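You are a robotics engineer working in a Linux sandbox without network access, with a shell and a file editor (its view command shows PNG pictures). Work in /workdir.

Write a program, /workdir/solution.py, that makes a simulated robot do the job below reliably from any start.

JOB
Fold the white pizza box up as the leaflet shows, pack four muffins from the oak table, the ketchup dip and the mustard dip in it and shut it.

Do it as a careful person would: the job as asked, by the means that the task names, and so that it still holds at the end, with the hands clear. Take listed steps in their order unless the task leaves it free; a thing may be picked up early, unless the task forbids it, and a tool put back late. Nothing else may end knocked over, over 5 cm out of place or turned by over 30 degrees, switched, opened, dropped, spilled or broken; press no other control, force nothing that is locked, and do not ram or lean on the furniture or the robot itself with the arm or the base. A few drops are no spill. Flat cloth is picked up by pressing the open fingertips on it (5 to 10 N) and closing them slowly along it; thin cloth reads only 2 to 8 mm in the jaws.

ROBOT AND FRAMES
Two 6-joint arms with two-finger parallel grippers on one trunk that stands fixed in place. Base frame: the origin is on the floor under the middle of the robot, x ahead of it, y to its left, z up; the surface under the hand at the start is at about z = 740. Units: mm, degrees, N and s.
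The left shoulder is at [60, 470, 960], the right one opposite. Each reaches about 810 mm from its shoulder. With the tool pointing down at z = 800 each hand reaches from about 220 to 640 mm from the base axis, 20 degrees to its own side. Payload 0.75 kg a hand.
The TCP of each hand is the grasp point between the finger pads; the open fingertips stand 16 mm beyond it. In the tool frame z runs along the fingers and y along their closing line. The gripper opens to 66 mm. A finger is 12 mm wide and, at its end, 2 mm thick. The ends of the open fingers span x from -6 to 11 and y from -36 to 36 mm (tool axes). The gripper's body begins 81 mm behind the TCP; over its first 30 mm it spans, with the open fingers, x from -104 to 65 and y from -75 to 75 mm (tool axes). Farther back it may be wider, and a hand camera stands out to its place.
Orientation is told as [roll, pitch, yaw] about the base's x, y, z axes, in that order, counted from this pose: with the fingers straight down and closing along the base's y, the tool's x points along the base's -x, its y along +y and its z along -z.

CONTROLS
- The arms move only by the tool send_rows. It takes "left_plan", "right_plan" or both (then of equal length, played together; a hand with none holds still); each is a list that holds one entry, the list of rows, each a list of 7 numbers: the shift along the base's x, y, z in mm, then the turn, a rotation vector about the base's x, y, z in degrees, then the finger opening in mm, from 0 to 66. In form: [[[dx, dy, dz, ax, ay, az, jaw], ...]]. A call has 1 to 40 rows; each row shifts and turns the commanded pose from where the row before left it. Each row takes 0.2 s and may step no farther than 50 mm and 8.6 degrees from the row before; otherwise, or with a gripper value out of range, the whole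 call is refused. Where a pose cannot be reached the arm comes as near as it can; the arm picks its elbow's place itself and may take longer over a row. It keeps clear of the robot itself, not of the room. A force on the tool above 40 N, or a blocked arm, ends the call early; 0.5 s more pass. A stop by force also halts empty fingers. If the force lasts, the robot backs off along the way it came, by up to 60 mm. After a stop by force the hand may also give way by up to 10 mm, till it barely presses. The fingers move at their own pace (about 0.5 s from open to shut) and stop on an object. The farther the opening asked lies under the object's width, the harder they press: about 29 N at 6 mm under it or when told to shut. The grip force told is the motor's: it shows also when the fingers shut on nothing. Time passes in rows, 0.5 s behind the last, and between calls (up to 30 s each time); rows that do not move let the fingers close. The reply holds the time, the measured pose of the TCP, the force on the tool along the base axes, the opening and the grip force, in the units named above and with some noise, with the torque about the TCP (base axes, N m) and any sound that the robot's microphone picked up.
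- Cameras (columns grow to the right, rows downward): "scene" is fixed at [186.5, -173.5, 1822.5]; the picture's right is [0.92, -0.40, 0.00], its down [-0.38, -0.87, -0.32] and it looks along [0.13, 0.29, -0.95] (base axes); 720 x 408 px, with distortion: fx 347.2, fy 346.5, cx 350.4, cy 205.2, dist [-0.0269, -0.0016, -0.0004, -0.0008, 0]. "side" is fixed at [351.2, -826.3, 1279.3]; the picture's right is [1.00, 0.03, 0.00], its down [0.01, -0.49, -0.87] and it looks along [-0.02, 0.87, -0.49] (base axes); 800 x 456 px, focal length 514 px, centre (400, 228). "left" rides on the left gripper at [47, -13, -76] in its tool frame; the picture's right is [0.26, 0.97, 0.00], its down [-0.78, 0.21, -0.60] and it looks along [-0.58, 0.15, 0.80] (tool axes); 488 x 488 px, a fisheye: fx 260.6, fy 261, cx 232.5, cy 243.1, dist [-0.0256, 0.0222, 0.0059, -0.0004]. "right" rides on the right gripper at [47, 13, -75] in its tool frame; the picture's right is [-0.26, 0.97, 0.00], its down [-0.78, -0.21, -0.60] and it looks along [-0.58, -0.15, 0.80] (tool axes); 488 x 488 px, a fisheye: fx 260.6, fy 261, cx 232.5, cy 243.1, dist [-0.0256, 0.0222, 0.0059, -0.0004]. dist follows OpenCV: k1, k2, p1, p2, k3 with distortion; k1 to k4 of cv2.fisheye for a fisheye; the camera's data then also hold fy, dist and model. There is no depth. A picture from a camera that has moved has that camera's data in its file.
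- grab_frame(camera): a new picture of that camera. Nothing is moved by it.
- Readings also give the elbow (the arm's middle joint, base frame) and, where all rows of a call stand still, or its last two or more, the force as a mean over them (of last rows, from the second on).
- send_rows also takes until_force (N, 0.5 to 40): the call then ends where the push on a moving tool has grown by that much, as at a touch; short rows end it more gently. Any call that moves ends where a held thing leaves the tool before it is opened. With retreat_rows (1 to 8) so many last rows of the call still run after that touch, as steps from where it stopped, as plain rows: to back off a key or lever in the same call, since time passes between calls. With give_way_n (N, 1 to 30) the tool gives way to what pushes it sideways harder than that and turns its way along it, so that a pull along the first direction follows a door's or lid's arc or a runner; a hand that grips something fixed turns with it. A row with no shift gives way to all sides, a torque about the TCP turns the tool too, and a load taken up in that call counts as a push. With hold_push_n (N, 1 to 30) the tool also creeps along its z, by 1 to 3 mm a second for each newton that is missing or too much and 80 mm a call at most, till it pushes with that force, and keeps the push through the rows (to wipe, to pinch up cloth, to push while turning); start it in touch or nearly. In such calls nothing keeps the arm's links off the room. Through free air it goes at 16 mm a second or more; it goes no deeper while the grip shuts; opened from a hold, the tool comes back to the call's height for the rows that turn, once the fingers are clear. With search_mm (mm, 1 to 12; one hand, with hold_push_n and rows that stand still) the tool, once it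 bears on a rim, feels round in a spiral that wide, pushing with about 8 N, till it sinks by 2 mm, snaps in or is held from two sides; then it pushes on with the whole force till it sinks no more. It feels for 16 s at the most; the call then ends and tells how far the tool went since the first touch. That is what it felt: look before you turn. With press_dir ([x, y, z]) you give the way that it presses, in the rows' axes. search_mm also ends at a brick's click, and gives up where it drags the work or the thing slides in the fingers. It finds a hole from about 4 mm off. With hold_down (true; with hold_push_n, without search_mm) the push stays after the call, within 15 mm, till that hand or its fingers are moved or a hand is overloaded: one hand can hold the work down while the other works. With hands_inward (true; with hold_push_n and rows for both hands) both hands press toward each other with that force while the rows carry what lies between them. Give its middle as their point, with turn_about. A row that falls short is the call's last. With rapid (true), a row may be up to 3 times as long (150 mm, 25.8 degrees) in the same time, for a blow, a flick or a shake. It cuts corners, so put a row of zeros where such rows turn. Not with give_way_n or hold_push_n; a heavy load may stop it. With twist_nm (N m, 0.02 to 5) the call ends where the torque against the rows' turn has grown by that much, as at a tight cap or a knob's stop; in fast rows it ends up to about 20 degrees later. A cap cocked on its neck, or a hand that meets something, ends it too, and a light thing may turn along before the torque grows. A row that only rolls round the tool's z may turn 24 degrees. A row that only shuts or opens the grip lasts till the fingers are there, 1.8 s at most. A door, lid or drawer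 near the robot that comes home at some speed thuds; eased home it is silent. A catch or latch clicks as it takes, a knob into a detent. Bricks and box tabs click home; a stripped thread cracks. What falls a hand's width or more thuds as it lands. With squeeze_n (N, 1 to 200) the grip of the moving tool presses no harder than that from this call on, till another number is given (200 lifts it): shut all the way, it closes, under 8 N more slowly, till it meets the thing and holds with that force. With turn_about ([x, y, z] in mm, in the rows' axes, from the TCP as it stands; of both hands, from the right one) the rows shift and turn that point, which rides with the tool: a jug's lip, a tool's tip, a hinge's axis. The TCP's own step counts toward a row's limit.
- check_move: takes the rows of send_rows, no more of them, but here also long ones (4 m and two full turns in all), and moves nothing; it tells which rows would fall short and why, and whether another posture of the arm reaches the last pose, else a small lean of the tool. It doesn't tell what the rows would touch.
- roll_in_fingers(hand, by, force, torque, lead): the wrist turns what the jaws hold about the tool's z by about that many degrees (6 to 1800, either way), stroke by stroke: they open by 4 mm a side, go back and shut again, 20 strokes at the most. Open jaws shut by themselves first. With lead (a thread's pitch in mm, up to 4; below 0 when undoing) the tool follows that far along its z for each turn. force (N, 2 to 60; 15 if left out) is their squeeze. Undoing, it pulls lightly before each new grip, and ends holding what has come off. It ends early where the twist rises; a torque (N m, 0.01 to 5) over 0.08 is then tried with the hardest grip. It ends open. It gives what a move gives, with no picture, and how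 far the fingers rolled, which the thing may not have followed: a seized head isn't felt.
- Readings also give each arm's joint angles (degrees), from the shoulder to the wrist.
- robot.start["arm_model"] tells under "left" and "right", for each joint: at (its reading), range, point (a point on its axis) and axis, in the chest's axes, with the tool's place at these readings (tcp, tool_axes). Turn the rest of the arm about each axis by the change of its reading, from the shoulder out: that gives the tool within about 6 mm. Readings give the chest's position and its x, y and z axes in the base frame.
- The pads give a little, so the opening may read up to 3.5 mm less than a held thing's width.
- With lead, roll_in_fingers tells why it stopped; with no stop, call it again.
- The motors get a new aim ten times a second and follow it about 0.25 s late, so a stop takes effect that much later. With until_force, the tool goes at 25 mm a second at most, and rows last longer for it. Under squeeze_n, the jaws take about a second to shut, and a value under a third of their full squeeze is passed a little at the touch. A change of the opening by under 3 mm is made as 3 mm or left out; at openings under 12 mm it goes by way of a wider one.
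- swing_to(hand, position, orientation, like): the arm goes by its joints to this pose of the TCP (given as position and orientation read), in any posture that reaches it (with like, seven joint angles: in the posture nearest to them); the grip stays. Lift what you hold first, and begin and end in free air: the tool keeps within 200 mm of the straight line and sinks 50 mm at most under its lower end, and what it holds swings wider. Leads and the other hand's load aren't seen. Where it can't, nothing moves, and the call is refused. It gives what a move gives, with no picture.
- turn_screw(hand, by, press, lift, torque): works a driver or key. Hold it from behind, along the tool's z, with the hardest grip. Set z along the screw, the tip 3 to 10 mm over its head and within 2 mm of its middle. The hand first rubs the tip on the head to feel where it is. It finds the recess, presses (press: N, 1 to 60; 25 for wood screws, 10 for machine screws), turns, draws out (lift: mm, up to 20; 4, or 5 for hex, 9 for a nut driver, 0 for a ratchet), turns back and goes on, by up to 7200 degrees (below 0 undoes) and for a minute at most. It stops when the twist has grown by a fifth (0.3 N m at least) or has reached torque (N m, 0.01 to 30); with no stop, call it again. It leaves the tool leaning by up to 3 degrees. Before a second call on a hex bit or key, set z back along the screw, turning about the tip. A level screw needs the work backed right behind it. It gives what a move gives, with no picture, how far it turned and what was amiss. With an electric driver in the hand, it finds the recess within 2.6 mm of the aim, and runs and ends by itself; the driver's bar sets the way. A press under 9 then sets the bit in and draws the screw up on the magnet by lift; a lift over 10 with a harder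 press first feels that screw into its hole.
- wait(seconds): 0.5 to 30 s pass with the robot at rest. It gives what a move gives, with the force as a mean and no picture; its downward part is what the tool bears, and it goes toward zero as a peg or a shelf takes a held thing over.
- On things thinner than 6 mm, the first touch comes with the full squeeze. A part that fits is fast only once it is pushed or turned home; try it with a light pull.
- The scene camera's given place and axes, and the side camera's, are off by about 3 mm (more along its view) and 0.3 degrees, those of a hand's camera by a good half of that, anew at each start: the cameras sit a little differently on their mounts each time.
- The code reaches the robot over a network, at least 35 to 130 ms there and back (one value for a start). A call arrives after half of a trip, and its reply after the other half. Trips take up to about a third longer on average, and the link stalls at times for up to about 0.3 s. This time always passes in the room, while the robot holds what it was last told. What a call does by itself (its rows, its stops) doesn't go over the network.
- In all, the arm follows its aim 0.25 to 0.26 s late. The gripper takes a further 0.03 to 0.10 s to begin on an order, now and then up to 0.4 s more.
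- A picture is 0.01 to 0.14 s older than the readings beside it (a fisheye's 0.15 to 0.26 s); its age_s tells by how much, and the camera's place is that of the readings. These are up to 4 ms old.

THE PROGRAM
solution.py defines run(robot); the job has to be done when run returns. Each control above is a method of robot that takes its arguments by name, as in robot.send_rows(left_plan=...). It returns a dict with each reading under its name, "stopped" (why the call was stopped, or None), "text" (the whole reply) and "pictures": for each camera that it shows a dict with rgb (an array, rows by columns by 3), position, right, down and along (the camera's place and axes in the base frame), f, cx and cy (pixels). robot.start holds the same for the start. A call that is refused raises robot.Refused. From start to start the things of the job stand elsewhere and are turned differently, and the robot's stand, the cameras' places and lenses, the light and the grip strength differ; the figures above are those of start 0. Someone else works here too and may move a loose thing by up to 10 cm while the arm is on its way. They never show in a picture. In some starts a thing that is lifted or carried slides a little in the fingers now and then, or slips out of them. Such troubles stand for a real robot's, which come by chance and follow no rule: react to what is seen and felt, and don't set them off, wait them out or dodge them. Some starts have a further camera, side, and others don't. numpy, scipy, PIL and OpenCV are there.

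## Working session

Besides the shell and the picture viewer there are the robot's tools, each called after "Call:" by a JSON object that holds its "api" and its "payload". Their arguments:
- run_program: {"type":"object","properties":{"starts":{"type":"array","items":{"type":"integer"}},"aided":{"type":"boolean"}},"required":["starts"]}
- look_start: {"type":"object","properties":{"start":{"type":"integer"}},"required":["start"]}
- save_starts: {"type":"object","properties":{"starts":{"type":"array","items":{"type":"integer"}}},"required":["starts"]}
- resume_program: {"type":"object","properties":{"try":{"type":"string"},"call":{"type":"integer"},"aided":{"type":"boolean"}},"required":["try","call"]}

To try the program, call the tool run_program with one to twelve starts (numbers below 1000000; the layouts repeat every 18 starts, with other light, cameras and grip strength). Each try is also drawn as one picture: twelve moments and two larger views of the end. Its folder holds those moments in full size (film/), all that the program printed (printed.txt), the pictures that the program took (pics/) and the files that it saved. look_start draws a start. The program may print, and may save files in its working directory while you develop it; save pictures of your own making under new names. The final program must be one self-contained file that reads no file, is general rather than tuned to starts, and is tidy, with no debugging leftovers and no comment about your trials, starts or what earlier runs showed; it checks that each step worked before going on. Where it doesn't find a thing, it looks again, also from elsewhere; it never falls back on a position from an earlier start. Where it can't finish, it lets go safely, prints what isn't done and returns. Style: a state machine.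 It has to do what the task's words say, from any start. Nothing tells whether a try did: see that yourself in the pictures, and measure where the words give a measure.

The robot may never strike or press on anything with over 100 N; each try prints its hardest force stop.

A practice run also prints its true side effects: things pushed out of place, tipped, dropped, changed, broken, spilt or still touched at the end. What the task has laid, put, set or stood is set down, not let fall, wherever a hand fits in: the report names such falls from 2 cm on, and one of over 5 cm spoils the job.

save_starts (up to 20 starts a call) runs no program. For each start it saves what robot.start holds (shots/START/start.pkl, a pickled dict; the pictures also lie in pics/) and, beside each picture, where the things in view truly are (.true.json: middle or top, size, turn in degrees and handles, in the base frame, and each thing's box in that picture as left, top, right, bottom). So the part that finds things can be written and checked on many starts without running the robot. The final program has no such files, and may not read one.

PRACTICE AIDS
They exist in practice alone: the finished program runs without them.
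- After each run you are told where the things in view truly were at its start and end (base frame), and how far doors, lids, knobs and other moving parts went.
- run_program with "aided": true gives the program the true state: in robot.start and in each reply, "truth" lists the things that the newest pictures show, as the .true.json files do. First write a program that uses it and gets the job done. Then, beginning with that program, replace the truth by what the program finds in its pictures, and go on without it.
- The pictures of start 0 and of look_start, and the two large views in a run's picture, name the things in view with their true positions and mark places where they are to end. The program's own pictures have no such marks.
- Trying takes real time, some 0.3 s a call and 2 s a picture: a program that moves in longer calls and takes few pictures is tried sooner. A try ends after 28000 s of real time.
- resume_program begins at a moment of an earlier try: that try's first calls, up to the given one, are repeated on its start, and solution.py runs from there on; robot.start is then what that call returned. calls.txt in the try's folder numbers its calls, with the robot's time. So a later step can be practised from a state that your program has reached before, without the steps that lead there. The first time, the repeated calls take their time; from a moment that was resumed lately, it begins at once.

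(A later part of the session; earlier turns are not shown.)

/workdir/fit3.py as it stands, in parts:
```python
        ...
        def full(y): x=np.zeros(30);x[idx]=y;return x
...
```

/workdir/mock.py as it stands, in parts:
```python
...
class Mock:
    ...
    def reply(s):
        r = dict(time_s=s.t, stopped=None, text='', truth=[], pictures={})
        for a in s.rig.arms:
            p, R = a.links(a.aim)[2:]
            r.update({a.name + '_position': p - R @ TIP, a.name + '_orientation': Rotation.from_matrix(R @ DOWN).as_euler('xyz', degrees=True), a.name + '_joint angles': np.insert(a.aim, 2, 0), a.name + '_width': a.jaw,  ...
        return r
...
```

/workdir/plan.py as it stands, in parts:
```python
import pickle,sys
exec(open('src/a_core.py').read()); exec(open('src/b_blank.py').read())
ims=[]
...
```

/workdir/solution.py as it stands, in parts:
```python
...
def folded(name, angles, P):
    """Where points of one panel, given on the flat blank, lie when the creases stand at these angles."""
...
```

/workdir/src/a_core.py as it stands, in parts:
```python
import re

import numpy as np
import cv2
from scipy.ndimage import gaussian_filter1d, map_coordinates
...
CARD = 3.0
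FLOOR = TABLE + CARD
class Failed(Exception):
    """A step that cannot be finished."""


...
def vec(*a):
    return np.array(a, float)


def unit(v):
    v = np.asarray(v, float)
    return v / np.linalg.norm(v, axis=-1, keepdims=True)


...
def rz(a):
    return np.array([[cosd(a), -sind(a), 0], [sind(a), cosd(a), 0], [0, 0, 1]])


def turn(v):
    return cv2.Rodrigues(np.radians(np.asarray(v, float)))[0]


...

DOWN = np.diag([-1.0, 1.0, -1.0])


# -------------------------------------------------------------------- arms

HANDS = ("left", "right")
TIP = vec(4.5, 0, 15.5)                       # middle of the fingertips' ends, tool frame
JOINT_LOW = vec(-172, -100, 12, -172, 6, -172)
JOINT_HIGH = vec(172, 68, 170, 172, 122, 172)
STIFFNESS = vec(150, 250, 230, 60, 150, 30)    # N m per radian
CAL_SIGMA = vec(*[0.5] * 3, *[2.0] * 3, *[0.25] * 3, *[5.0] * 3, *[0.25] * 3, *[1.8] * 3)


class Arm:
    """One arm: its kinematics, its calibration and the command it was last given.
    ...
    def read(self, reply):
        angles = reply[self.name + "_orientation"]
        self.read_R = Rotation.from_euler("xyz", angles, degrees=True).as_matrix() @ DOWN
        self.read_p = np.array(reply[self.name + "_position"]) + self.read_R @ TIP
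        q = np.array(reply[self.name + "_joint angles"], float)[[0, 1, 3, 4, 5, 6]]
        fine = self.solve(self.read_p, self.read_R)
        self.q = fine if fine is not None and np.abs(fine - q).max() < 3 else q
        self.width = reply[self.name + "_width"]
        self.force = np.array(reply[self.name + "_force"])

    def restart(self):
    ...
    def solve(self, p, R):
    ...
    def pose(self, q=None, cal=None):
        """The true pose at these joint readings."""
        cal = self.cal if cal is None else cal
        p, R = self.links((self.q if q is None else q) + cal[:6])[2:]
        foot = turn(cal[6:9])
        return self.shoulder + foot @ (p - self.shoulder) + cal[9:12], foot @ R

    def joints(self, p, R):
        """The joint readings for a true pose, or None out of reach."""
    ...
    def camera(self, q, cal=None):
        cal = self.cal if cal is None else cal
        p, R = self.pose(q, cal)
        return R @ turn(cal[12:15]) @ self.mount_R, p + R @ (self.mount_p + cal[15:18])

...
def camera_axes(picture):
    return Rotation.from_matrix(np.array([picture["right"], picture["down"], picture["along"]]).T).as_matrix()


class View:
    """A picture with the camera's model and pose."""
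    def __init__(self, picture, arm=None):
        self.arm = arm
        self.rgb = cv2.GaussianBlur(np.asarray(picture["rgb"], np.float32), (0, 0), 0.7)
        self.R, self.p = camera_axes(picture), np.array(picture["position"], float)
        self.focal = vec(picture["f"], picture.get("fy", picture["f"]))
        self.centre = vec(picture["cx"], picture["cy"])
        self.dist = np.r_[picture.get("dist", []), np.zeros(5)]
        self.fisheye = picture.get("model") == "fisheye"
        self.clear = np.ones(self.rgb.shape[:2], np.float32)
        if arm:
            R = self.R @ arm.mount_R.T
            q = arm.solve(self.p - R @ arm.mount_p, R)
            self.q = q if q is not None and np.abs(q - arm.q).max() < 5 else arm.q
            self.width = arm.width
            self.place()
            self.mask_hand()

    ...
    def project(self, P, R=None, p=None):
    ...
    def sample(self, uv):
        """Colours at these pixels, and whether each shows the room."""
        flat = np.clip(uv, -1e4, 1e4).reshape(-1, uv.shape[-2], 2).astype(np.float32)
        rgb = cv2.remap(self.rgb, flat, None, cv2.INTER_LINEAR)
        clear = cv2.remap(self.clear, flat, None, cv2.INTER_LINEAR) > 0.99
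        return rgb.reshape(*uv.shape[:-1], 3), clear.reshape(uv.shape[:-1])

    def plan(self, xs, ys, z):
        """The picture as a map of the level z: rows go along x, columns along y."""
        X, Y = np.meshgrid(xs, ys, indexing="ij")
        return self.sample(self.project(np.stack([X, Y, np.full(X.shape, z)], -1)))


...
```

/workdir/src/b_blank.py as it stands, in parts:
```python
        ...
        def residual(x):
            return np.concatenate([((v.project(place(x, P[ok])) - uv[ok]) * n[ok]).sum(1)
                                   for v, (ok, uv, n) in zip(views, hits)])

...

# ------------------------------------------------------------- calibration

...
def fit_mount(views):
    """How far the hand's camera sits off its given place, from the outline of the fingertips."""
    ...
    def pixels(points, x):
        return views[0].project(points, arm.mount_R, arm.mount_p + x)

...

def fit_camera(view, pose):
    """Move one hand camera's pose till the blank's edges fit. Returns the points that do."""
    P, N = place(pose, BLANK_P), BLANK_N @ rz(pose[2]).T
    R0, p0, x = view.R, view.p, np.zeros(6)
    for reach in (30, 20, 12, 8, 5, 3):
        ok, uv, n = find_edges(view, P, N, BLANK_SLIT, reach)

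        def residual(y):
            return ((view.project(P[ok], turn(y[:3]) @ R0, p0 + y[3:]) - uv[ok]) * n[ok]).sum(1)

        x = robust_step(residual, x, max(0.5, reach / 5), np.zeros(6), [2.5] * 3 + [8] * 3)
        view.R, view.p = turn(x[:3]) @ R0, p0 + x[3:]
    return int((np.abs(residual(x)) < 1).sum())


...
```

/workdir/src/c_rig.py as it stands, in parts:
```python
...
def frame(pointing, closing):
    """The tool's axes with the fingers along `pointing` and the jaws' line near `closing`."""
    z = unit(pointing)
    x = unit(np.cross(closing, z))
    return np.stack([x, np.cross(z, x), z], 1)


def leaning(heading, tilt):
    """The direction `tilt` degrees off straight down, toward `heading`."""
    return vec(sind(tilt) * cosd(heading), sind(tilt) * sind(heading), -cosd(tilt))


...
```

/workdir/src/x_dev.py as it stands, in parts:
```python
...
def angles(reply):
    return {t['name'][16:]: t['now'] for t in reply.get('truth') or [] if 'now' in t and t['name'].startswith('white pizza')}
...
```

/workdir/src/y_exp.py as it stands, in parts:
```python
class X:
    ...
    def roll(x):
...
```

View /workdir/tmp/m.png

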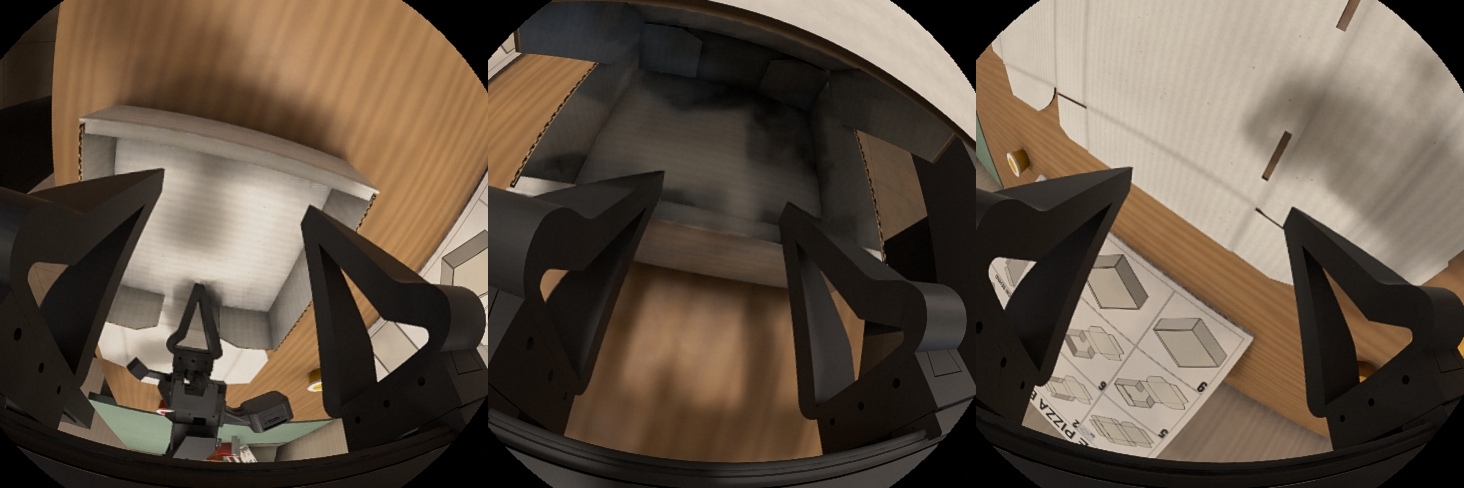

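```bash
cd /workdir; sed -n '/^def run/,$p' runs/022_start4/solution.py | grep -v '^STATE' | cut -c1-300; cat runs/022_start4/log.txt | grep -v ^err | cut -c1-200 | head -20; echo; cat runs/045_start4/log.txt | grep -v ^err | sed 's/  */ /g' | cut -c1-190 | head -70
```

```text
def run(robot):
    rig, pose = setup(robot); L, R = rig.arms
    T = {L: tool((0, -0.25, -1), (1, 0, 0), (0, 1, 0)), R: tool((0, 0.25, -1), (1, 0, 0), (0, -1, 0))}
    Y = {L: 125, R: -200}
    def keys(z, f=0): return {a: [((0, Y[a], z), T[a], 50, (0, 0, -f))] for a in rig.arms}
    go(rig, pose, keys(80), 150); go(rig, pose, keys(8)); go(rig, pose, keys(2.5), 20); go(rig, pose, keys(2.5, 10), 20); show(rig, pose, 'down', L, R)
    goal = vec(390, 20, 0)
    go(rig, goal, keys(2.5, 10), 40); show(rig, goal, 'dragged', L, R)
    go(rig, goal, keys(2.5, 0), 20); go(rig, goal, keys(110), 100); show(rig, goal, 'up', L, R)
    views = [rig.look(a) for a in rig.arms]
    pose, n = fit_flat(views, goal, reaches=(20, 12, 8, 5, 3, 2)); say(pose, n); show(rig, pose, 'fit')
    keep(rig, pose)
pose [402.6 113.9  -5. ] [1. 1. 1. 1. 1. 1. 1. 1. 1. 1. 1. 1.]
[ 0.6  0.1 -0.1 -2.9 -1.   1.7  0.2 -0.  -0.1 -1.4 -3.3  1.   0.   0.  -0.   0.4 -0.7 -1.1] [ 0.5  0.  -0.4 -2.3  0.4 -0.3 -0.   0.2  0.1  0.4  2.7 -1.3 -0.  -0.2 -0.1  0.5 -0.2 -3.1]
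down  {} ([-3.0, 1.0, -1.0], 0, 0)
      left aim [ -0.  125.    2.5] -y [-26.9 125.2   1.6] +y [ 24.  124.8   1.7] w 50.9 f 0.1 F [-0.4  0.7 14.2]
      right aim [  -0.  -200.     2.5] -y [  22.7 -200.9    1.1] +y [ -26.3 -201.2    1. ] w 49.0 f 0.1 F [ 3.5  4.1 16.8]
dragged  {} ([5.0, 17.0, 0.0], -1, 0)
      left aim [  0.  125.    2.5] -y [-19.9 134.4   1.8] +y [ 31.  134.6   2.1] w 50.9 f 0.0 F [-4.  12.1 17.2]
      right aim [  -0.  -200.     2.5] -y [  22.1 -200.6    1.4] +y [ -26.9 -200.9    1.3] w 49.0 f 0.4 F [5.3 6.4 1.4]
up  {} ([5.0, 15.0, 0.0], -1, 0)
      left aim [ -0. 125. 110.] -y [-25.6 124.7 109.8] +y [ 25.3 124.8 110.3] w 50.9 f 0.1 F [ 0.2  0.1 -5.5]
      right aim [   0. -200.  110.] -y [  25.5 -202.8  109. ] +y [ -23.5 -202.9  108.7] w 49.0 f 0.2 F [-1.4  0.  -6.2]
[397.5  34.7  -1.2] 438
fit  {} ([-2.0, 0.0, 0.0], 0, 0)

lifted {'left side': 38.3} ([-2.0, 1.0, -1.0], 0, 0)
 left aim [113.8 40. 35.5] -y [85.1 41.5 39.8] +y [135.8 40.6 35.7] w 50.9 f 7.4 F [26.1 -6.5 4.1]
over {'left front ear': -8.3, 'left side': 139.8} ([-3.0, -0.0, -1.0], 0, 0)
 left aim [40.1 75. 32.6] -y [24.9 75.6 38.2] +y [55.3 75.2 33.3] w 30.8 f 1.6 F [ 7.2 -0.9 9.8]
held {'left front ear': -27.9, 'left side': 147.0} ([-3.0, -0.0, -1.0], 0, 0)
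free {'left front ear': -13.1, 'left side': 87.7} ([-3.0, -0.0, -1.0], 0, 0)
 left aim [97.4 75. 98. ] -y [ 73.1 76.2 104.9] +y [122.9 76. 96.6] w 50.5 f 0.1 F [-0.4 -0.7 -5.3]
lifted {'right side': 33.7, 'left side': 87.6, 'left front ear': -13.1} ([-2.0, 1.0, -1.0], 0, 0)
 right aim [-113.7 0. 34.9] -y [-88.3 -2.3 35.1] +y [-139.1 -2. 30.8] w 50.9 f 6.9 F [-18. -0.1 -1.3]
over {'left side': 87.6, 'right back ear': -10.4, 'right side': 140.6, 'left front ear': -13.1, 'left back ear': -13.1} ([-2.0, 2.0, -1.0], 0, 0)
 right aim [-39.9 -70. 31.3] -y [-25.2 -70.5 35.9] +y [-55.5 -70.4 30.6] w 30.8 f 2.0 F [-9.4 -4.8 11. ]
held {'left side': 87.6, 'right back ear': -22.3, 'right side': 144.4, 'left front ear': -13.1, 'left back ear': -13.1} ([-2.0, 2.0, -1.0], 1, 0)
free {'left side': 87.6, 'right back ear': -9.3, 'right side': 86.0, 'left front ear': -13.1, 'left back ear': -13.1} ([-2.0, 2.0, -1.0], 1, 0)
 right aim [-97.1 -70. 96.7] -y [-71.3 -70.7 100.2] +y [-120.8 -70.9 91.4] w 50.2 f 0.1 F [-0.2 -1.4 -6.2]
KEPT a 185.0
held {'wall top': 0.8, 'right back ear': 150.2, 'right side': 88.6, 'right front ear': -9.3, 'left front ear': -13.0} ([-2.0, 1.0, 0.0], 0, 0)
free {'wall top': 0.8, 'right back ear': 89.9, 'right front ear': -9.3, 'left front ear': -13.0, 'right side': 86.3} ([-2.0, 1.0, 0.0], 0, 0)
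 right aim [-48.5 -93.3 95. ] -y [ -47.7 -110.4 94.7] +y [-47.5 -80.4 94.8] w 30.0 f 0.1 F [-0.2 -1.4 -5.2]
held {'left back ear': 148.7, 'wall top': 0.8, 'left side': 88.2, 'right front ear': -9.3, 'left front ear': -13.0} ([-2.0, 1.0, -1.0], 0, 0)
free {'wall top': 0.9, 'left back ear': 88.9, 'right front ear': -9.3, 'left front ear': -13.0, 'left side': 88.0} ([-2.0, 2.0, 0.0], 0, 0)
 right aim [ 48.5 -93.3 95. ] -y [ 47.5 -107.7 95.5] +y [ 47.5 -77.7 95.6] w 30.0 f 0.0 F [-1.3 -1.4 -5.4]
held {'right front ear': 147.9, 'right side': 91.9, 'left back ear': 88.9, 'right back ear': 89.8} ([-1.0, 1.0, -1.0], 0, 0)
free {'right front ear': 88.5, 'left back ear': 88.9, 'right back ear': 89.8} ([-1.0, 1.0, 0.0], 0, 0)
 left aim [-48.5 94.8 95. ] -y [-45.9 79.6 96.7] +y [-47. 109.1 96.7] w 29.6 f 0.1 F [-0.3 -0.4 -5. ]
held {'left front ear': 147.6, 'back wall': -1.9, 'left side': 89.5, 'lid': 1.6, 'left back ear': 88.8, 'right back ear': 89.8} ([-3.0, -0.0, 1.0], 0, 0)
free {'left front ear': 88.3, 'left back ear': 88.8, 'right back ear': 89.7} ([-3.0, -0.0, 0.0], 0, 0)
 left aim [48.5 94.8 95. ] -y [50.3 80. 95.8] +y [ 51.3 109.6 95.8] w 29.6 f 0.1 F [ 0.3 -0.5 -6.1]
KEPT b 378.3
lifted {'inner wall': 10.5, 'wall top': 11.2, 'left back ear': 88.8, 'front wall': 8.8, 'right back ear': 89.7, 'left front ear': 88.3, 'right front ear': 88.4} ([-2.0, -1.0, -1.0], -1, 0)
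 left aim [ -0. 180.2 37.5] -y [ 0.7 145.2 42.6] +y [ 0.7 205.7 36.7] w 60.8 f 4.0 F [ 0.3 9.4 -4.8]
up {'wall top': 1.3, 'inner wall': 1.2, 'front wall': 90.0, 'left back ear': 88.8, 'left front ear': 89.6, 'right back ear': 89.7, 'right front ear': 89.6} ([-2.0, -2.0, -1.0], -1, 0)
 left aim [ 0. 65.1 48.9] -y [ 2.1 31.5 54.6] +y [ 2.2 95.5 48.7] w 64.2 f 1.3 F [-7.3 10.2 2.6]
KEPT c 396.1
out {'left back ear': 88.8, 'inner wall': 1.1, 'right back ear': 89.7, 'wall top': 1.1, 'left side': 88.2, 'right side': 86.5, 'front wall': 42.1} ([-3.0, -2.0, -1.0], -1, 0)
 left aim [ 0. 224.3 60.1] -y [ -0.3 200.9 73.2] +y [ -0. 248.6 47.8] w 54.0 f 0.0 F [-4.2 1.7 2.8]
b72 {'wall top': 57.2, 'inner wall': 13.1, 'front wall': 90.4, 'left back ear': 88.8, 'left front ear': 90.1, 'right back ear': 89.7, 'right front ear': 92.4} ([-3.0, -2.0, -1.0], -1, 0)
 left aim [ 0. 79.3 61. ] -y [-0. 55.3 73.1] +y [ 0.2 103.3 47.7] w 54.3 f 0.8 F [-5.3 3.9 5.9]
back {'wall top': 74.7, 'inner wall': 12.1, 'front wall': 81.1, 'left back ear': 88.8, 'left front ear': 88.8, 'right back ear': 89.7, 'right front ear': 88.6} ([-3.0, -2.0, -1.0], -1, 0)
 left aim [ 0. 82.4 58.7] -y [ 0.2 64.6 66.7] +y [ 0.1 104.3 45.9] w 44.8 f 1.1 F [ 2. -1.6 5.7]
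b90 {'wall top': 86.6, 'inner wall': 12.0, 'front wall': 82.0, 'left back ear': 88.8, 'left front ear': 88.9, 'right back ear': 89.7, 'right front ear': 90.4} ([-3.0, -2.0, -1.0], -1, 0)
 left aim [ 0. 82. 50.1] -y [ 0.2 62.7 58.1] +y [ 0.1 101.3 40.2] w 42.6 f 2.6 F [-6.9 3. 6.7]
b105 {'wall top': 91.6, 'inner wall': 15.7, 'front wall': 84.7, 'left back ear': 88.8, 'left front ear': 91.0, 'right back ear': 89.7, 'right front ear': 92.4} ([-3.0, -2.0, -1.0], -1, 0)
 left aim [-0. 82.3 42.3] -y [ 0.1 62.2 51.3] +y [ 0.4 99.3 37.6] w 39.5 f 0.6 F [-8. 5.6 8.9]
b120 stopped in row 5 (left hand): the held thing left the tool; the commanded pose is now the measured one {'wall top': 96.8, 'inner wall': 35.0, 'front wall': 88.3, 'left back ear': 88.8, 
 left aim [ 0.5 80.8 33.9] -y [ 0.4 64.8 37.3] +y [ 0.5 96.8 30.4] w 32.7 f 0.7 F [ 2.6 -1.6 1.8]
b145 stopped in row 3 (left hand): the held thing left the tool; the commanded pose is now the measured one {'wall top': 95.4, 'inner wall': 47.6, 'front wall': 88.5, 'left back ear': 88.7, 
 left aim [ 3.1 81.6 34.1] -y [ 3.1 68.4 35.4] +y [ 3.1 94.8 32.7] w 26.6 f 1.1 F [ 1.3 -1.5 2.6]
b165 {'wall top': 97.2, 'inner wall': 60.9, 'front wall': 88.9, 'left back ear': 88.7, 'left front ear': 89.6, 'right front ear': 89.6, 'right back ear': 89.6} ([-0.0, -5.0, -1.0], -1, 0)
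 left aim [ 0. 89. 23.] -y [ 4.2 75. 34. ] +y [ 4.3 93.2 33.6] w 18.2 f 4.5 F [-6.4 7.2 2.2]
pinch {'wall top': 95.9, 'inner wall': 65.0, 'front wall': 89.0, 'left back ear': 88.7, 'left front ear': 89.6, 'right front ear': 89.6, 'right back ear': 89.6} ([1.0, -2.0, 0.0], -1, 0)
 left aim [ 0. 92. 23.] -y [ 5.4 78.8 35.3] +y [ 5.6 95.1 35. ] w 16.3 f 28.4 F [-0.8 1.1 -0.8]
open {'wall top': 95.9, 'inner wall': 57.4, 'front wall': 88.8, 'left back ear': 88.6, 'left front ear': 89.6, 'right front ear': 89.6, 'right back ear': 89.5} ([2.0, -1.0, 0.0], -1, 0)
 left aim [ 0. 92. 23.] -y [ 5.5 76.7 35.5] +y [ 5.7 96.8 35.1] w 20.1 f 4.1 F [-1.5 0. -1.1]
```

```bash
cd /workdir; for r in 059 060 056; do echo == $r; cat runs/${r}_start4/log.txt | grep -v ^err | sed 's/  */ /g' | sed -E "s/'(left|right) (front ear|back ear|side)': [-0-9.]+,? ?//g; s/'(wall top|inner wall|front wall)': [-0-9.]+,? ?//g" | cut -c1-170 ; done
```

```text
== 059
press {'lid flap': -13.1, 'right lid wing': 87.9, 'lid': -0.9} ([-4.0, 2.0, 1.0], 0, 1)
 left aim [ 0. 93.3 25. ] -y [-1.2 90.9 25.7] +y [-1.2 99.3 25.7] w 8.4 f 32.9 F [ 1.8 -2. 4.8]
at {'lid flap': -13.1, 'lid': -1.0, 'left lid wing': 87.8} ([-5.0, 2.0, 0.0], 0, 0)
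 right aim [ 0. -320. 142.1] -y [ 0.3 -331.1 113.6] +y [ 0.1 -309.5 169.2] w 59.7 f 0.0 F [ 0.6 -1.4 3.3]
grip {'lid flap': -12.1, 'lid': -1.2, 'left lid wing': 87.8} ([-5.0, 2.0, 0.0], 0, 0)
 right aim [ 0. -320. 142.1] -y [ 0.1 -319.1 138.7] +y [ 0.1 -318.4 140.4] w 1.9 f 33.6 F [-1.5 0.2 3.6]
top {'lid flap': 109.0, 'left lid wing': 87.8, 'right lid wing': 87.9, } ([-5.0, 2.0, -1.0], 0, 0)
 right aim [ 0. -313.7 82. ] -y [ 0.1 -312.6 82.8] +y [ 0.1 -311.1 81.7] w 1.9 f 33.5 F [-9.2 -6.9 2.6]
held {'lid flap': 109.5, 'left lid wing': 87.8, 'right lid wing': 87.9, } ([-5.0, 2.0, -1.0], 0, 0)
free {'lid flap': 63.1, 'left lid wing': 87.8, 'lid': -1.1} ([-5.0, 2.0, -1.0], 0, 0)
 right aim [ 0. -286.7 218.3] -y [ 0. -307.3 221.3] +y [ 0.1 -267.6 217.2] w 39.9 f 0.1 F [-0.3 -0.8 -5.9]
let go {'lid flap': 63.0, 'left lid wing': 87.8, 'lid': -1.2} ([-4.0, 1.0, -1.0], 0, 0)
 left aim [ 0. 93.3 90. ] -y [ 0.5 76.6 91.7] +y [ 0.4 107. 91.5] w 30.4 f 0.0 F [ 0.2 -1.3 -5.1]
rim {'lid flap': 63.0, 'left lid wing': 87.8, 'lid': -1.2} ([-2.0, 1.0, -1.0], 0, 0)
 left aim [ 0. 90. 63.] -y [23.9 89.4 63.5] +y [-26.3 89.7 63.4] w 50.2 f 0.1 F [ 2.6 -2.1 21.3]
KEPT a 672.9
85 {'lid': 4.8, 'left lid wing': 87.7, 'right lid wing': 87.9, 'lid flap': 62.9, 'back wall': 79.2} ([-1.0, 9.0, -1.0], 1, 0)
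 right aim [ 0. -108.8 138. ] -y [ -1.4 -110.4 136.1] +y [ -1.4 -110.4 136.1] w 0.0 f 25.6 F [-7.2 -4.5 3.7]
70 {'lid': 11.6, 'back wall': 90.4, 'left lid wing': 87.7} ([-1.0, 9.0, -1.0], 1, 0)
 right aim [ 0. -99.6 87.3] -y [ -0.3 -121.3 62.1] +y [ -0.4 -79.1 112.4] w 65.7 f 0.0 F [-7.2 -7.1 3.7]
eps 55 {'back wall': 90.4, 'lid': 26.1, 'left lid wing': 87.7} ([-1.0, 9.0, -1.0], 1, 0)
 right aim [ 0. -85.4 80.6] -y [ -0.6 -108.5 54.4] +y [ -0.4 -66.2 104.6] w 65.7 f 0.1 F [-7. -7.3 4. ]
eps 45 {'back wall': 90.4, 'lid': 37.2, 'left lid wing': 87.7} ([-1.0, 9.0, -1.0], 1, 0)
 right aim [ 0. -77.4 74. ] -y [ -0.3 -99.5 48.7] +y [ -0.2 -57. 99.3] w 66.1 f 0.0 F [-6.6 -7.4 4.4]
eps 35 {'back wall': 90.4, 'lid': 47.0, 'lid flap': 62.8} ([-1.0, 9.0, -1.0], 1, 0)
 right aim [ 0. -77.4 61.4] -y [ -0.9 -97.2 37.5] +y [ -1.1 -54.9 88.3] w 66.1 f 0.1 F [-5.7 -4.8 6. ]
eps 27 {'back wall': 90.4, 'lid flap': 62.8, 'lid': 56.0} ([-1.0, 9.0, -1.0], 1, 0)
 right aim [ 0. -77.4 53.4] -y [ -1.3 -97.2 29.2] +y [ -1.2 -54.7 79.8] w 66.1 f 0.1 F [-6.6 -4.5 7.4]
== 060
unload {'back wall': 90.4, } ([-1.0, 9.0, -1.0], 1, 0)
 left aim [ 0. 90. 63.] -y [24.9 88.8 64. ] +y [-25.3 89.1 63.8] w 50.2 f 0.0 F [-0.1 0.6 -5. ]
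out {'back wall': 90.4, 'lid': 57.3, 'lid flap': 62.8, } ([-1.0, 1.0, -1.0], 0, 0)
 left aim [ -0. 150. 110.] -y [ 25.7 151. 109.1] +y [-24.5 151.1 109.1] w 50.2 f 0.1 F [ 5.2 -3. -6.6]
eps 20 {'back wall': 90.4, 'lid flap': 62.8, 'lid': 67.6, } ([-1.0, 5.0, -1.0], 0, 0)
 right aim [ 0. -77.4 47.4] -y [ -2. -97.1 21.9] +y [ -2.1 -54.5 72.4] w 66.1 f 0.1 F [-7.2 -2.7 6.4]
flap {'lid flap': 83.3, 'back wall': 86.4, 'lid': 78.0} ([-1.0, 2.0, -1.0], 0, 0)
 left aim [ 0. 83.4 95. ] -y [26.8 84.2 95.4] +y [-23.4 84.1 95.2] w 50.2 f 0.1 F [-4.5 8.6 5.7]
eps 16 {'lid flap': 83.6, 'back wall': 86.5, 'lid': 78.4} ([-0.0, -0.0, -1.0], 0, 0)
 left aim [ 0. 85.7 82.3] -y [28.8 86.7 84.1] +y [-21.4 86.6 83.7] w 50.2 f 0.2 F [-1.3 8.2 6. ]
 right aim [ -0. -77.4 44.2] -y [ 0.2 -99.9 17.8] +y [ -0.3 -57.3 68.3] w 66.1 f 0.5 F [-5. -6.8 8.3]
eps 13 {'lid flap': 91.2, 'back wall': 86.6, } ([-0.0, 1.0, -1.0], 0, 0)
 left aim [ 0. 86.9 72.8] -y [28.8 87.5 73.1] +y [-21.4 87.4 72.9] w 50.2 f 0.2 F [-4.3 7.6 5.4]
 right aim [ 0. -77.4 41.9] -y [ 0.8 -99.7 17.2] +y [ 0.2 -57.3 67.9] w 66.1 f 0.1 F [-6.5 -7.3 8.3]
eps 10 {'back wall': 87.3, 'lid flap': 91.8, } ([-0.0, -0.0, -1.0], 0, 0)
 left aim [-0. 87.5 63.1] -y [28.2 87.1 64.1] +y [-22. 86.8 63.8] w 50.2 f 0.1 F [-3.7 5.5 4.6]
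 right aim [ 0. -77.4 39.7] -y [ 0.2 -99.9 11.7] +y [ 0. -57.1 62. ] w 66.1 f 0.0 F [-5.3 -4.5 6.5]
off {'back wall': 87.3, 'lid flap': 91.6, 'lid': 86.1, } ([-0.0, -0.0, -1.0], 0, 0)
 left aim [ 0. 70. 110.] -y [ 24.8 69.1 110. ] +y [-25.4 69.2 109.8] w 50.2 f 0.1 F [-4.6 3.6 2.1]
shut {'back wall': 87.8, 'lid flap': 86.5, } ([-0.0, 1.0, -1.0], 0, 0)
 left aim [-0. 74. 63.] -y [25.6 74.7 60.4] +y [-24.6 74.8 60.5] w 50.2 f 0.0 F [ 0.6 -0.5 11.2]
 right aim [ 0. -77.4 32.5] -y [ 0.4 -98.4 5.7] +y [ 0.2 -55.8 56.2] w 66.1 f 0.1 F [-4. -2.8 4.2]
R off {'lid flap': 86.3, 'back wall': 87.9, 'lid': 93.5} ([-0.0, 1.0, -1.0], 0, 0)
 right aim [ 0. -137.4 92.5] -y [ -0.7 -159.3 66.2] +y [ -0.6 -116.9 116.9] w 66.1 f 0.1 F [ 8.6 4.5 -5.5]
L off {'back wall': 87.8, 'lid flap': 86.3, } ([1.0, 1.0, -1.0], 0, 0)
 left aim [ -0. 100. 130.] -y [ 26.7 100.3 126.9] +y [-23.5 100.1 127. ] w 50.2 f 0.0 F [ 5.2 -4.6 -5.5]
later {'back wall': 87.8, 'lid flap': 86.3, } ([1.0, 1.0, -1.0], 0, 0)
== 056
grip {} ([-2.0, 1.0, -1.0], 0, 0)
 left aim [ 0. 93.3 25. ] -y [-0.1 89.6 24.1] +y [-0.1 98. 24.1] w 8.4 f 33.5 F [ 2.1 -2.2 8. ]
ready {} ([-2.0, 1.0, -1.0], 0, 0)
 right aim [ -0. -420. 90.] -y [ -0.4 -421.5 89.9] +y [ -0.4 -421.5 89.9] w 0.0 f 23.4 F [-5.9 3. 2.8]
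tilt {} ([-5.0, 8.0, 31.0], 0, 19)
 left aim [ -0. 103.2 24.9] -y [ -1.3 100.2 25.4] +y [ -1.3 108.1 22.5] w 8.4 f 33.5 F [ 8.2 -5.5 -5.1]
under {'lid': -1.4, } ([-4.0, 8.0, 32.0], 0, 19)
 right aim [ -0. -335. 95.] -y [ 0.9 -335.1 95.5] +y [ 0.9 -335.1 95.5] w 0.0 f 23.4 F [ 7. -1.6 -5.5]
level {'lid flap': 2.4, 'lid': 12.2, } ([-2.0, -1.0, 1.0], 0, 1)
 left aim [ 0. 93.3 25. ] -y [ 0.4 87.9 24.7] +y [ 0.4 96.3 24.7] w 8.4 f 33.1 F [-6.8 6. 1.8]
60 {'lid flap': 2.5, 'lid': 13.5, } ([-1.0, -1.0, 1.0], 0, 1)
 right aim [ 0. -224.6 220.2] -y [ 0.2 -226. 219.6] +y [ 0.2 -226. 219.6] w 0.0 f 23.1 F [-0.4 -1.3 -5.3]
slide {'lid': 8.3, 'back wall': 61.6} ([-1.0, -1.0, 0.0], 0, 0)
 right aim [ 0. -150. 115.] -y [ 0.1 -151.5 112.8] +y [ 0.1 -151.5 112.8] w 0.0 f 24.0 F [-6.8 -6.6 1.9]
up {'back wall': 90.4, } ([-0.0, 1.0, 0.0], 0, 0)
 right aim [ -0. -99. 45.] -y [ 0.3 -98.7 45.3] +y [ 0.3 -98.7 45.3] w 0.0 f 23.7 F [ -6.5 -12. 4.5]
held {'back wall': 90.4, } ([1.0, 2.0, -1.0], 0, 0)
 right aim [ -0. -99. 45.] -y [ 1.9 -97.2 44.6] +y [ 1.9 -97.2 44.6] w 0.0 f 23.6 F [-1.1 -9.4 4.1]
free {'lid flap': 0.9, 'lid': -0.8} ([1.0, 2.0, -1.0], 0, 0)
 right aim [ 0. -330. 110.] -y [ 0.6 -329.3 108.2] +y [ 0.6 -329.3 108.2] w 0.0 f 23.0 F [ 4.2 0.3 -6.5]
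```

```bash
cd /workdir; mkdir -p src2; python3 - <<'P'
s=open('src/a_core.py').read()
s=s.replace("import re\n\nimport numpy","import re\nfrom typing import NamedTuple\n\nimport numpy")
s=s.replace("DOWN = np.diag([-1.0, 1.0, -1.0])\n", '''DOWN = np.diag([-1.0, 1.0, -1.0])
X, Y, UP = np.eye(3)


def robust_step(residual, x, sigma, prior, prior_sigma, rounds=3):
    """Gauss-Newton rounds on residuals with a Cauchy loss and a Gaussian prior."""
    W = np.diag(1 / np.asarray(prior_sigma, float) ** 2)
    for _ in range(rounds):
        e = residual(x)
        J = np.stack([(residual(x + d * 0.01) - e) / 0.01 for d in np.eye(len(x))], 1)
        w = 1 / (sigma ** 2 + e ** 2)
        x = x - np.linalg.solve(J.T @ (w[:, None] * J) + W, J.T @ (w * e) + W @ (x - prior))
    return x
''')
s=s.replace('''    """A step that cannot be finished."""
''','''    """A step that did not work."""


def check(condition, trouble):
    if not condition:
        raise Failed(trouble)
''')
s=s.replace('''        X, Y = np.meshgrid(xs, ys, indexing="ij")
        return self.sample(self.project(np.stack([X, Y, np.full(X.shape, z)], -1)))''','''        return self.sample(self.project(np.stack(np.broadcast_arrays(xs[:, None], ys, z), -1)))''')
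s=s.replace('''        self.force = np.array(reply[self.name + "_force"])
''','''        self.grip = reply[self.name + "_finger_force"]
''')
s=s.replace('''        self.clear = np.ones(self.rgb.shape[:2], np.float32)
''','''        self.clear = np.ones(self.rgb.shape[:2], np.float32)
''')
open('src2/a_core.py','w').write(s)
P
cat > src2/b_box.py <<'E'


# ------------------------------------------------------------------ the box

def mirrored(half):
    return half + [(-x, y) for x, y in half[::-1]]


def cut_out():
    """The blank's panels: for each its parent, a point on its crease, the way out from there and its outline.

    The box's frame has its origin in the middle of the bottom's upper face, y toward the front wall and z up.
    """
    panels = {
        "bottom": (None, (0, 0), (0, 1), mirrored([(91.5, 96.6), (91.5, -96.6)])),
        "front": ("bottom", (0, 96.6), (0, 1), mirrored([(93.2, 153.7), (93.2, 96.6)])),
        "rim": ("front", (0, 153.7), (0, 1), mirrored([(88.9, 160.3), (88.9, 153.7)])),
        "inner": ("rim", (0, 160.3), (0, 1), mirrored([(86.1, 215.9), (88.9, 160.3)])),
        "back": ("bottom", (0, -96.6), (0, -1), mirrored([(92, -96.6), (92, -153.4)])),
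        "lid": ("back", (0, -153.4), (0, -1), mirrored([(86.8, -153.4), (86.8, -336.8)])),
        "flap": ("lid", (0, -336.8), (0, -1), mirrored([(82.2, -336.8), (70.6, -384.8)])),
    }
    tab = np.array([(33, 215.9), (33, 218.9), (67, 218.9), (67, 215.9)])
    side = np.array([(91.5, 93.6), (148.8, 93.6), (148.8, -93.6), (91.5, -93.6)])
    ear = np.array([(94.8, 93.3), (94.8, 153.6), (136.7, 153.6), (146.8, 133.4), (146.8, 93.3)])
    wing = np.array([(86.8, -161), (98, -162.6), (106, -168), (118, -182), (136, -213.6), (136, -310.8), (86.8, -329.7)])
    for s in (1, -1):
        panels["tab", s] = ("inner", (0, 215.9), (0, 1), tab * (s, 1))
        panels["side", s] = ("bottom", (91.5 * s, 0), (s, 0), side * (s, 1))
        panels["wing", s] = ("lid", (86.8 * s, 0), (s, 0), wing * (s, 1))
        for t in (1, -1):
            panels["ear", s, t] = (("side", s), (0, 93.3 * t), (0, t), ear * (s, t))
    return panels


def sides_of(outline):
    """The two ends and the outward normal of each side of a convex outline."""
    a = np.c_[outline, np.zeros(len(outline))]
    b = np.roll(a, -1, 0)
    normal = unit(np.cross(b - a, UP))
    return a, b, normal * np.sign((a[0] - a.mean(0)) @ normal[0])


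PANELS = cut_out()
SIDES = [sides_of(panel[3]) for panel in PANELS.values()]
EDGE_PANEL, EDGE_POINT, EDGE_NORMAL = map(np.array, zip(*[
    (k, a + unit(b - a) * t, normal) for k, sides in enumerate(SIDES) for a, b, normal in zip(*sides)
    for length in [np.linalg.norm(b - a)] if length > 8 for t in np.linspace(2.5, length - 2.5, int(length / 4))]))


def paleness(rgb):
    return (rgb[..., 2] + 4) / (rgb[..., 0] + 4)


def find_edges(view, uv, normal, reach):
    """Search along each pixel's normal for the step from card to the room.

    Returns where the picture would show such a step, where it does, and at which pixels.
    """
    s = np.arange(-reach - 3, reach + 3.01, 0.5)
    rgb, clear = view.sample(uv[:, None] + s[:, None] * normal[:, None])
    if not clear.any():
        return clear[:, 0], clear[:, 0], uv
    red = rgb[..., 0]
    white = rgb[..., 2] - min(np.percentile(paleness(rgb)[clear], 20), 0.6) * red

    def at(a, shift):
        return a[:, 6 + shift:len(s) - 6 + shift]

    step = at(white, -2) - at(white, 2)
    is_edge = at(clear, -5) & at(clear, 5) & (at(white, -5) > 0.13 * at(red, -5)) & (at(white, 5) < 0.5 * at(white, -5))
    score = step * is_edge / (at(white, -5).clip(0) + 25)
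    best, rows = score.argmax(1), np.arange(len(uv))
    found = (score[rows, best] > 0.15) & (best > 0) & (best < score.shape[1] - 1)
    best = np.clip(best, 1, score.shape[1] - 2)
    y0, y1, y2 = (step[rows, best + k] for k in (-1, 0, 1))
    fine = np.clip(0.5 * (y0 - y2) / np.minimum(y0 - 2 * y1 + y2, -1e-3), -1, 1)
    middle = len(s) // 2
    shown = clear[:, middle - 5] & clear[:, middle + 5] & (red[:, middle - 5] > 0.4 * np.median(red[clear]))
    return shown, found, uv + (s[6 + best] + 0.5 * fine)[:, None] * normal


class Edges(NamedTuple):
    """Points of the box's outline that one picture shows, and how many were looked for."""
    view: View
    panel: np.ndarray
    point: np.ndarray
    uv: np.ndarray
    normal: np.ndarray
    sought: int

    def errors(self, frames, *camera):
        R, t = frames
        P = np.einsum("nij,nj->ni", R[self.panel], self.point) + t[self.panel]
        return ((self.view.project(P, *camera) - self.uv) * self.normal).sum(1)


class Box:
    """Where the box lies, as (x, y, heading), and how far each of its creases is folded."""

    def __init__(self, pose, angles=()):
        self.pose = vec(*pose)
        self.angles = dict.fromkeys(PANELS, 0.0)
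        self.angles.update(angles)

    @property
    def axes(self):
        return rz(self.pose[2])

    def place(self, P):
        return np.asarray(P, float) @ self.axes.T + vec(*self.pose[:2], FLOOR)

    def local(self, P):
        return (P - vec(*self.pose[:2], FLOOR)) @ self.axes

    def varied(self, x, free):
        return Box(x[:3], {**self.angles, **dict(zip(free, x[3:]))})

    def frames(self):
        """The turn and the shift that take each panel from the flat blank to its place."""
        frames = {"bottom": (self.axes, self.place((0, 0, 0)))}
        for name, (parent, point, out, _) in list(PANELS.items())[1:]:
            R, t = frames[parent]
            pivot, bend = vec(*point, -CARD / 2), turn(self.angles[name] * vec(out[1], -out[0], 0))
            frames[name] = R @ bend, t + R @ (pivot - bend @ pivot)
        return tuple(map(np.array, zip(*frames.values())))

    def corners(self):
        return [sides[0] @ R.T + t for sides, R, t in zip(SIDES, *self.frames())]

    def edges(self, view, reach):
        """Look for the box's outline in a picture, up to `reach` mm from where it should be."""
        R, t = self.frames()
        eye = np.einsum("kij,ki->kj", R, view.p - t)
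        face = np.where(eye[:, 2] > -CARD / 2, 0, -CARD)

        def on_card(Q):
            hit = np.zeros(len(Q), bool)
            for k, (a, _, normal) in enumerate(SIDES):
                ray = (Q - view.p) @ R[k]
                way = (face[k] - eye[k, 2]) / (ray[:, 2] + 1e-9)
                hit |= (way > 0) & ((eye[k] + way[:, None] * ray) @ normal.T < (a * normal).sum(1)).all(1)
            return hit

        point = EDGE_POINT + face[EDGE_PANEL, None] * UP
        P, N, T = (np.einsum("nij,nj->ni", R[EDGE_PANEL], v) for v in (point, EDGE_NORMAL, np.cross(EDGE_NORMAL, UP)))
        P += t[EDGE_PANEL]
        pixel = np.linalg.norm(P - view.p, axis=1, keepdims=True) / view.focal[0]
        out = unit(np.cross(T, P - view.p))
        out *= pixel * np.sign((out * N).sum(1, keepdims=True))
        use = on_card(P - 2.5 * out) & ~on_card(P + 0.5 * out) & ~on_card(P + 4 * out)
        uv = view.project(P[use])
        normal = unit((view.project(P[use] + T[use]) - uv)[:, ::-1] * (1, -1) + 1e-9)
        normal *= np.sign(((view.project(P[use] + out[use]) - uv) * normal).sum(1))[:, None]
        shown, found, uv = find_edges(view, uv, normal, np.clip(round(reach / np.median(pixel)), 2, 30))
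        return Edges(view, EDGE_PANEL[use][found], point[use][found], uv[found], normal[found], (shown | found).sum())

    def match(self, views, reach=2.0):
        """How many points of the outline the pictures bear out, and how many they should."""
        edges = [self.edges(view, reach) for view in views]
        return sum(len(e.uv) for e in edges), sum(e.sought for e in edges)

    def fit(self, views, free=(), reaches=(14, 8, 4, 2)):
        """The box that fits the pictures best, with its pose and the angles named in `free` let loose."""
        x = guess = np.r_[self.pose, [self.angles[name] for name in free]]
        for reach in reaches:
            edges = [self.varied(x, free).edges(view, reach) for view in views]

            def errors(y):
                frames = self.varied(y, free).frames()
                return np.concatenate([e.errors(frames) for e in edges])

            x = robust_step(errors, x, max(0.5, reach / 5), guess, [10, 10, 3] + [3] * len(free))
        return self.varied(x, free)

    def scan(self, views, name, angles):
        """The box with that one of these angles at a crease which the pictures bear out best."""
        boxes = [Box(self.pose, {**self.angles, name: angle}) for angle in angles]
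        return max(boxes, key=lambda box: np.dot(box.match(views, 3.0), (1, -0.4)))

    def search(self, view, turns):
        """Match the box's shape, turned by each of these angles, over the whole table in one picture."""
        cell = 6.0
        xs, ys = np.arange(-200, 1000, cell), np.arange(-800, 800, cell)
        rgb, seen = view.plan(xs, ys, FLOOR)
        pale, light = paleness(rgb), rgb.max(-1)
        ahead = seen & (xs[:, None] > 220) & (xs[:, None] < 620) & (np.abs(ys) < 450)
        wood = ahead & (pale < np.percentile(pale[ahead], 40))
        card = np.clip((pale - np.median(pale[wood]) - 0.2) / 0.12, -1, 1)
        card *= seen & (light > 0.7 * np.median(light[wood]))
        best = (-1.0, None)
        for heading in self.pose[2] + turns:
            box = Box((*self.pose[:2], heading), self.angles)
            middle, mask = box.place((0, -84, 0))[:2], np.zeros((111, 111), np.uint8)
            for P in box.corners():
                shadow = view.p + (P - view.p) * (FLOOR - view.p[2]) / (P[:, 2:] - view.p[2])
                cv2.fillPoly(mask, [((shadow[:, :2] - middle) / cell + 55)[:, ::-1].round().astype(np.int32)], 1)
            ring = cv2.dilate(mask, np.ones((7, 7), np.uint8)) - mask
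            edge = mask - cv2.erode(mask, np.ones((7, 7), np.uint8))
            template = (mask / mask.sum() + edge / edge.sum() - ring / ring.sum()).astype(np.float32)
            _, top, _, (j, i) = cv2.minMaxLoc(cv2.matchTemplate(card.astype(np.float32), template, cv2.TM_CCORR))
            if top > best[0]:
                best = (top, box.pose + vec(*(vec(xs[i + 55], ys[j + 55]) - middle), 0))
        return Box(best[1], self.angles).fit([view], reaches=(24, 15, 9, 6))
E
python3 - <<'P'
s=open('/workdir/src/b_blank.py').read()
a=s.index('# ------------------------------------------------------------- calibration'); b=s.index('def fit_camera')
open('/workdir/src2/c_calib.py','w').write('\n\n'+s[a:b]+'''def fit_camera(view, box, reaches, turn_sigma, shift_sigma):
    """Move one picture's camera till the box's outline fits."""
    R0, p0, x, frames = view.R, view.p, np.zeros(6), box.frames()
    for reach in reaches:
        edges = box.edges(view, reach)
        x = robust_step(lambda y: edges.errors(frames, turn(y[:3]) @ R0, p0 + y[3:]),
                        x, max(0.5, reach / 4), np.zeros(6), [turn_sigma] * 3 + [shift_sigma] * 3)
        view.R, view.p = turn(x[:3]) @ R0, p0 + x[3:]


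def calibrate(arms, views, box):
    """Fit both arms' errors and the blank's pose to the hands' pictures of it. Returns the blank."""
    for view in views:
        fit_camera(view, box, (24, 16, 10, 6, 4, 2), 2.5, 8)
    mounts = [fit_mount([v for v in views if v.arm is arm]) for arm in arms]
    prior = np.concatenate([np.r_[np.zeros(15), m] for m in mounts] + [box.pose])
    sigma = np.concatenate([np.r_[CAL_SIGMA[:15], [0.3] * 3] for _ in arms] + [vec(8, 8, 1)])
    x = np.concatenate([np.r_[arm.cal[:15], m] for arm, m in zip(arms, mounts)] + [box.pose])
    for reach, noise in ((2, 8.0), (5, 2.0), (3, 1.0), (2, 0.6), (2, 0.6)):
        edges = [box.edges(view, reach) for view in views]

        def errors(y):
            cal, frames = dict(zip(arms, y[:-3].reshape(2, -1))), box.varied(y[-3:], ()).frames()
            return np.concatenate([e.errors(frames, *e.view.arm.camera(e.view.q, cal[e.view.arm])) for e in edges])

        x = robust_step(errors, x, noise, prior, sigma / 3)
        box = box.varied(x[-3:], ())
        for arm, cal in zip(arms, x[:-3].reshape(2, -1)):
            arm.cal = cal
        for view in views:
            view.place()
    return box
''')
P
ls runs/022_start4/pics runs/011_start12/pics | tr '\n' ' '; cat runs/022_start4/pics/008_left.json; cat runs/011_start12/log.txt | grep -v ^err | head -5
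```

```text
runs/011_start12/pics: 000_left.json 000_left.png 000_right.json 000_right.png 000_scene.json 000_scene.png 000_side.json 000_side.png 003_scene.json 003_scene.png 005_left.json 005_left.png 008_left.json 008_left.png 011_left.json 011_left.png 013_left.json 013_left.png 016_left.json 016_left.png 019_left.json 019_left.png 023_right.json 023_right.png 025_right.json 025_right.png 028_right.json 028_right.png 030_right.json 030_right.png 033_right.json 033_right.png 035_right.json 035_right.png  runs/022_start4/pics: 000_left.json 000_left.png 000_right.json 000_right.png 000_scene.json 000_scene.png 000_side.json 000_side.png 003_scene.json 003_scene.png 005_left.json 005_left.png 008_left.json 008_left.png 011_left.json 011_left.png 013_left.json 013_left.png 017_left.json 017_left.png 020_left.json 020_left.png 024_right.json 024_right.png 026_right.json 026_right.png 029_right.json 029_right.png 031_right.json 031_right.png 034_right.json 034_right.png 036_right.json 036_right.png 048_left.json 048_left.png 049_right.json 049_right.png {"position": [392.0, 230.6, 882.5], "right": [-0.1955, 0.8024, -0.5638], "down": [0.6156, 0.5479, 0.5665], "along": [0.7635, -0.2363, -0.6011], "f": 260.6, "cx": 232.5, "cy": 243.1, "fy": 261.0, "dist": [-0.0256, 0.0222, 0.0059, -0.0004], "model": "fisheye", "age_s": 0.183}pose [385.5 121.2  16.3] [1. 1. 1. 1. 1. 1. 1. 1. 1. 1. 1. 1.]
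[-0.2  0.2 -0.4  0.9  0.9 -1.9  0.2 -0.   0.   1.4  0.8  1.1 -0.1 -0.1  0.1 -1.4 -0.3  1.7] [ 0.  -0.1 -0.1  0.5 -1.2  3.2  0.1  0.1  0.  -2.3 -2.2 -0.6  0.  -0.2  0.   0.5 -1.4 -1.8]
230 760 every row is in reach
230 800 every row is in reach
230 850 every row is in reach
```

```bash
cd /workdir; cat > lib2.py <<'E'
import pickle, sys, glob, os, json, time
exec(''.join(open(f).read() for f in sorted(glob.glob('/workdir/src2/[a-w]_*.py'))))
np.set_printoptions(precision=1, suppress=True, linewidth=200)
def pic(f):
    d = json.load(open(f[:-4] + '.json')); d['rgb'] = cv2.imread(f)[..., ::-1]; return d
def draw(view, box, reach=3):
    im = np.ascontiguousarray(view.rgb[..., ::-1].astype(np.uint8)); im = cv2.resize(im, None, fx=2, fy=2)
    for P in box.corners():
        Q = np.concatenate([a + (b - a) * np.linspace(0, 1, 12)[:, None] for a, b in zip(P, np.roll(P, -1, 0))])
        cv2.polylines(im, [((view.project(Q) * 2 + 0.5) * 8).astype(np.int32)], True, (255, 80, 0), 1, cv2.LINE_AA, 3)
    for u in box.edges(view, reach).uv: cv2.circle(im, tuple((u * 2 + 0.5).round().astype(int).tolist()), 1, (0, 255, 0), -1)
    return im
E
cat > tmp/t_cal.py <<'E'
exec(open('/workdir/lib2.py').read())
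for run, s in (('022_start4', 4), ('011_start12', 12)):
    st = pickle.load(open(f'shots/{s}/start.pkl', 'rb'))
    for n in HANDS: st['pictures'][n] = pic(f'runs/{run}/pics/000_{n}.png')
    arms = [Arm(n, st) for n in HANDS]
    sv = View(pic(f'runs/{run}/pics/003_scene.png')); t0 = time.time()
    box = Box((400, 0, 0)).search(sv, np.arange(-180, 180, 3.0)); print(box.pose, box.match([sv]), time.time() - t0)
    views = []
    for a in arms:
        for f in sorted(glob.glob(f'runs/{run}/pics/*_{a.name}.png'))[1:7]:
            p = pic(f); R = camera_axes(p) @ a.mount_R.T; a.q = a.solve(np.array(p['position']) - R @ a.mount_p, R); views.append(View(p, a))
    t0 = time.time(); box = calibrate(arms, views, box); print(box.pose, [tuple(map(int, box.match([v], 1.5))) for v in views], time.time() - t0)
    print(arms[0].cal, arms[1].cal)
    old = pickle.load(open(f'runs/{run}/state.pkl', 'rb'))[1]
    print(old[0]['cal'], old[1]['cal'])
    for a, o in zip(arms, old):
        q = a.joints(vec(390, 20, 745), frame(leaning(40 * a.sign, 20), X)); print(a.pose(q)[0] - a.pose(q, o['cal'])[0])
    fit_camera(sv, box, (9, 6, 6), 0.3, 4); print(box.match([sv]), box.fit([sv]).pose)
cv2.imwrite('tmp/m.png', cv2.resize(np.vstack([np.hstack([draw(v, box) for v in views[i:i + 6:2]]) for i in (0, 6)]), None, fx=0.55, fy=0.55, interpolation=cv2.INTER_AREA))
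E
python3 tmp/t_cal.py
```

```text
[400.1 112.3  -4.8] (432, np.int64(436)) 0.2276911735534668
[402.7 114.2  -5. ] [(113, 114), (134, 134), (217, 219), (205, 206), (91, 92), (116, 116), (183, 183), (105, 107), (231, 239), (180, 181), (120, 121), (124, 126)] 2.031454563140869
[ 0.6  0.1  0.  -2.9 -1.   1.8  0.2 -0.  -0.1 -1.1 -3.8  1.  -0.  -0.   0.   0.4 -0.9 -1.1] [ 0.5  0.1 -0.4 -2.3  0.4 -0.3 -0.   0.1  0.1  0.1  3.1 -1.4 -0.  -0.1 -0.1  0.5 -0.2 -3.1]
[ 0.6  0.1 -0.1 -2.9 -1.   1.7  0.2 -0.  -0.1 -1.4 -3.3  1.   0.   0.  -0.   0.4 -0.7 -1.1] [ 0.5  0.  -0.4 -2.3  0.4 -0.3 -0.   0.2  0.1  0.4  2.7 -1.3 -0.  -0.2 -0.1  0.5 -0.2 -3.1]Traceback (most recent call last):
  File "/workdir/tmp/t_cal.py", line 17, in <module>
    q = a.joints(vec(390, 20, 745), frame(leaning(40 * a.sign, 20), X)); print(a.pose(q)[0] - a.pose(q, o['cal'])[0])
                                    ^^^^^
NameError: name 'frame' is not defined
```

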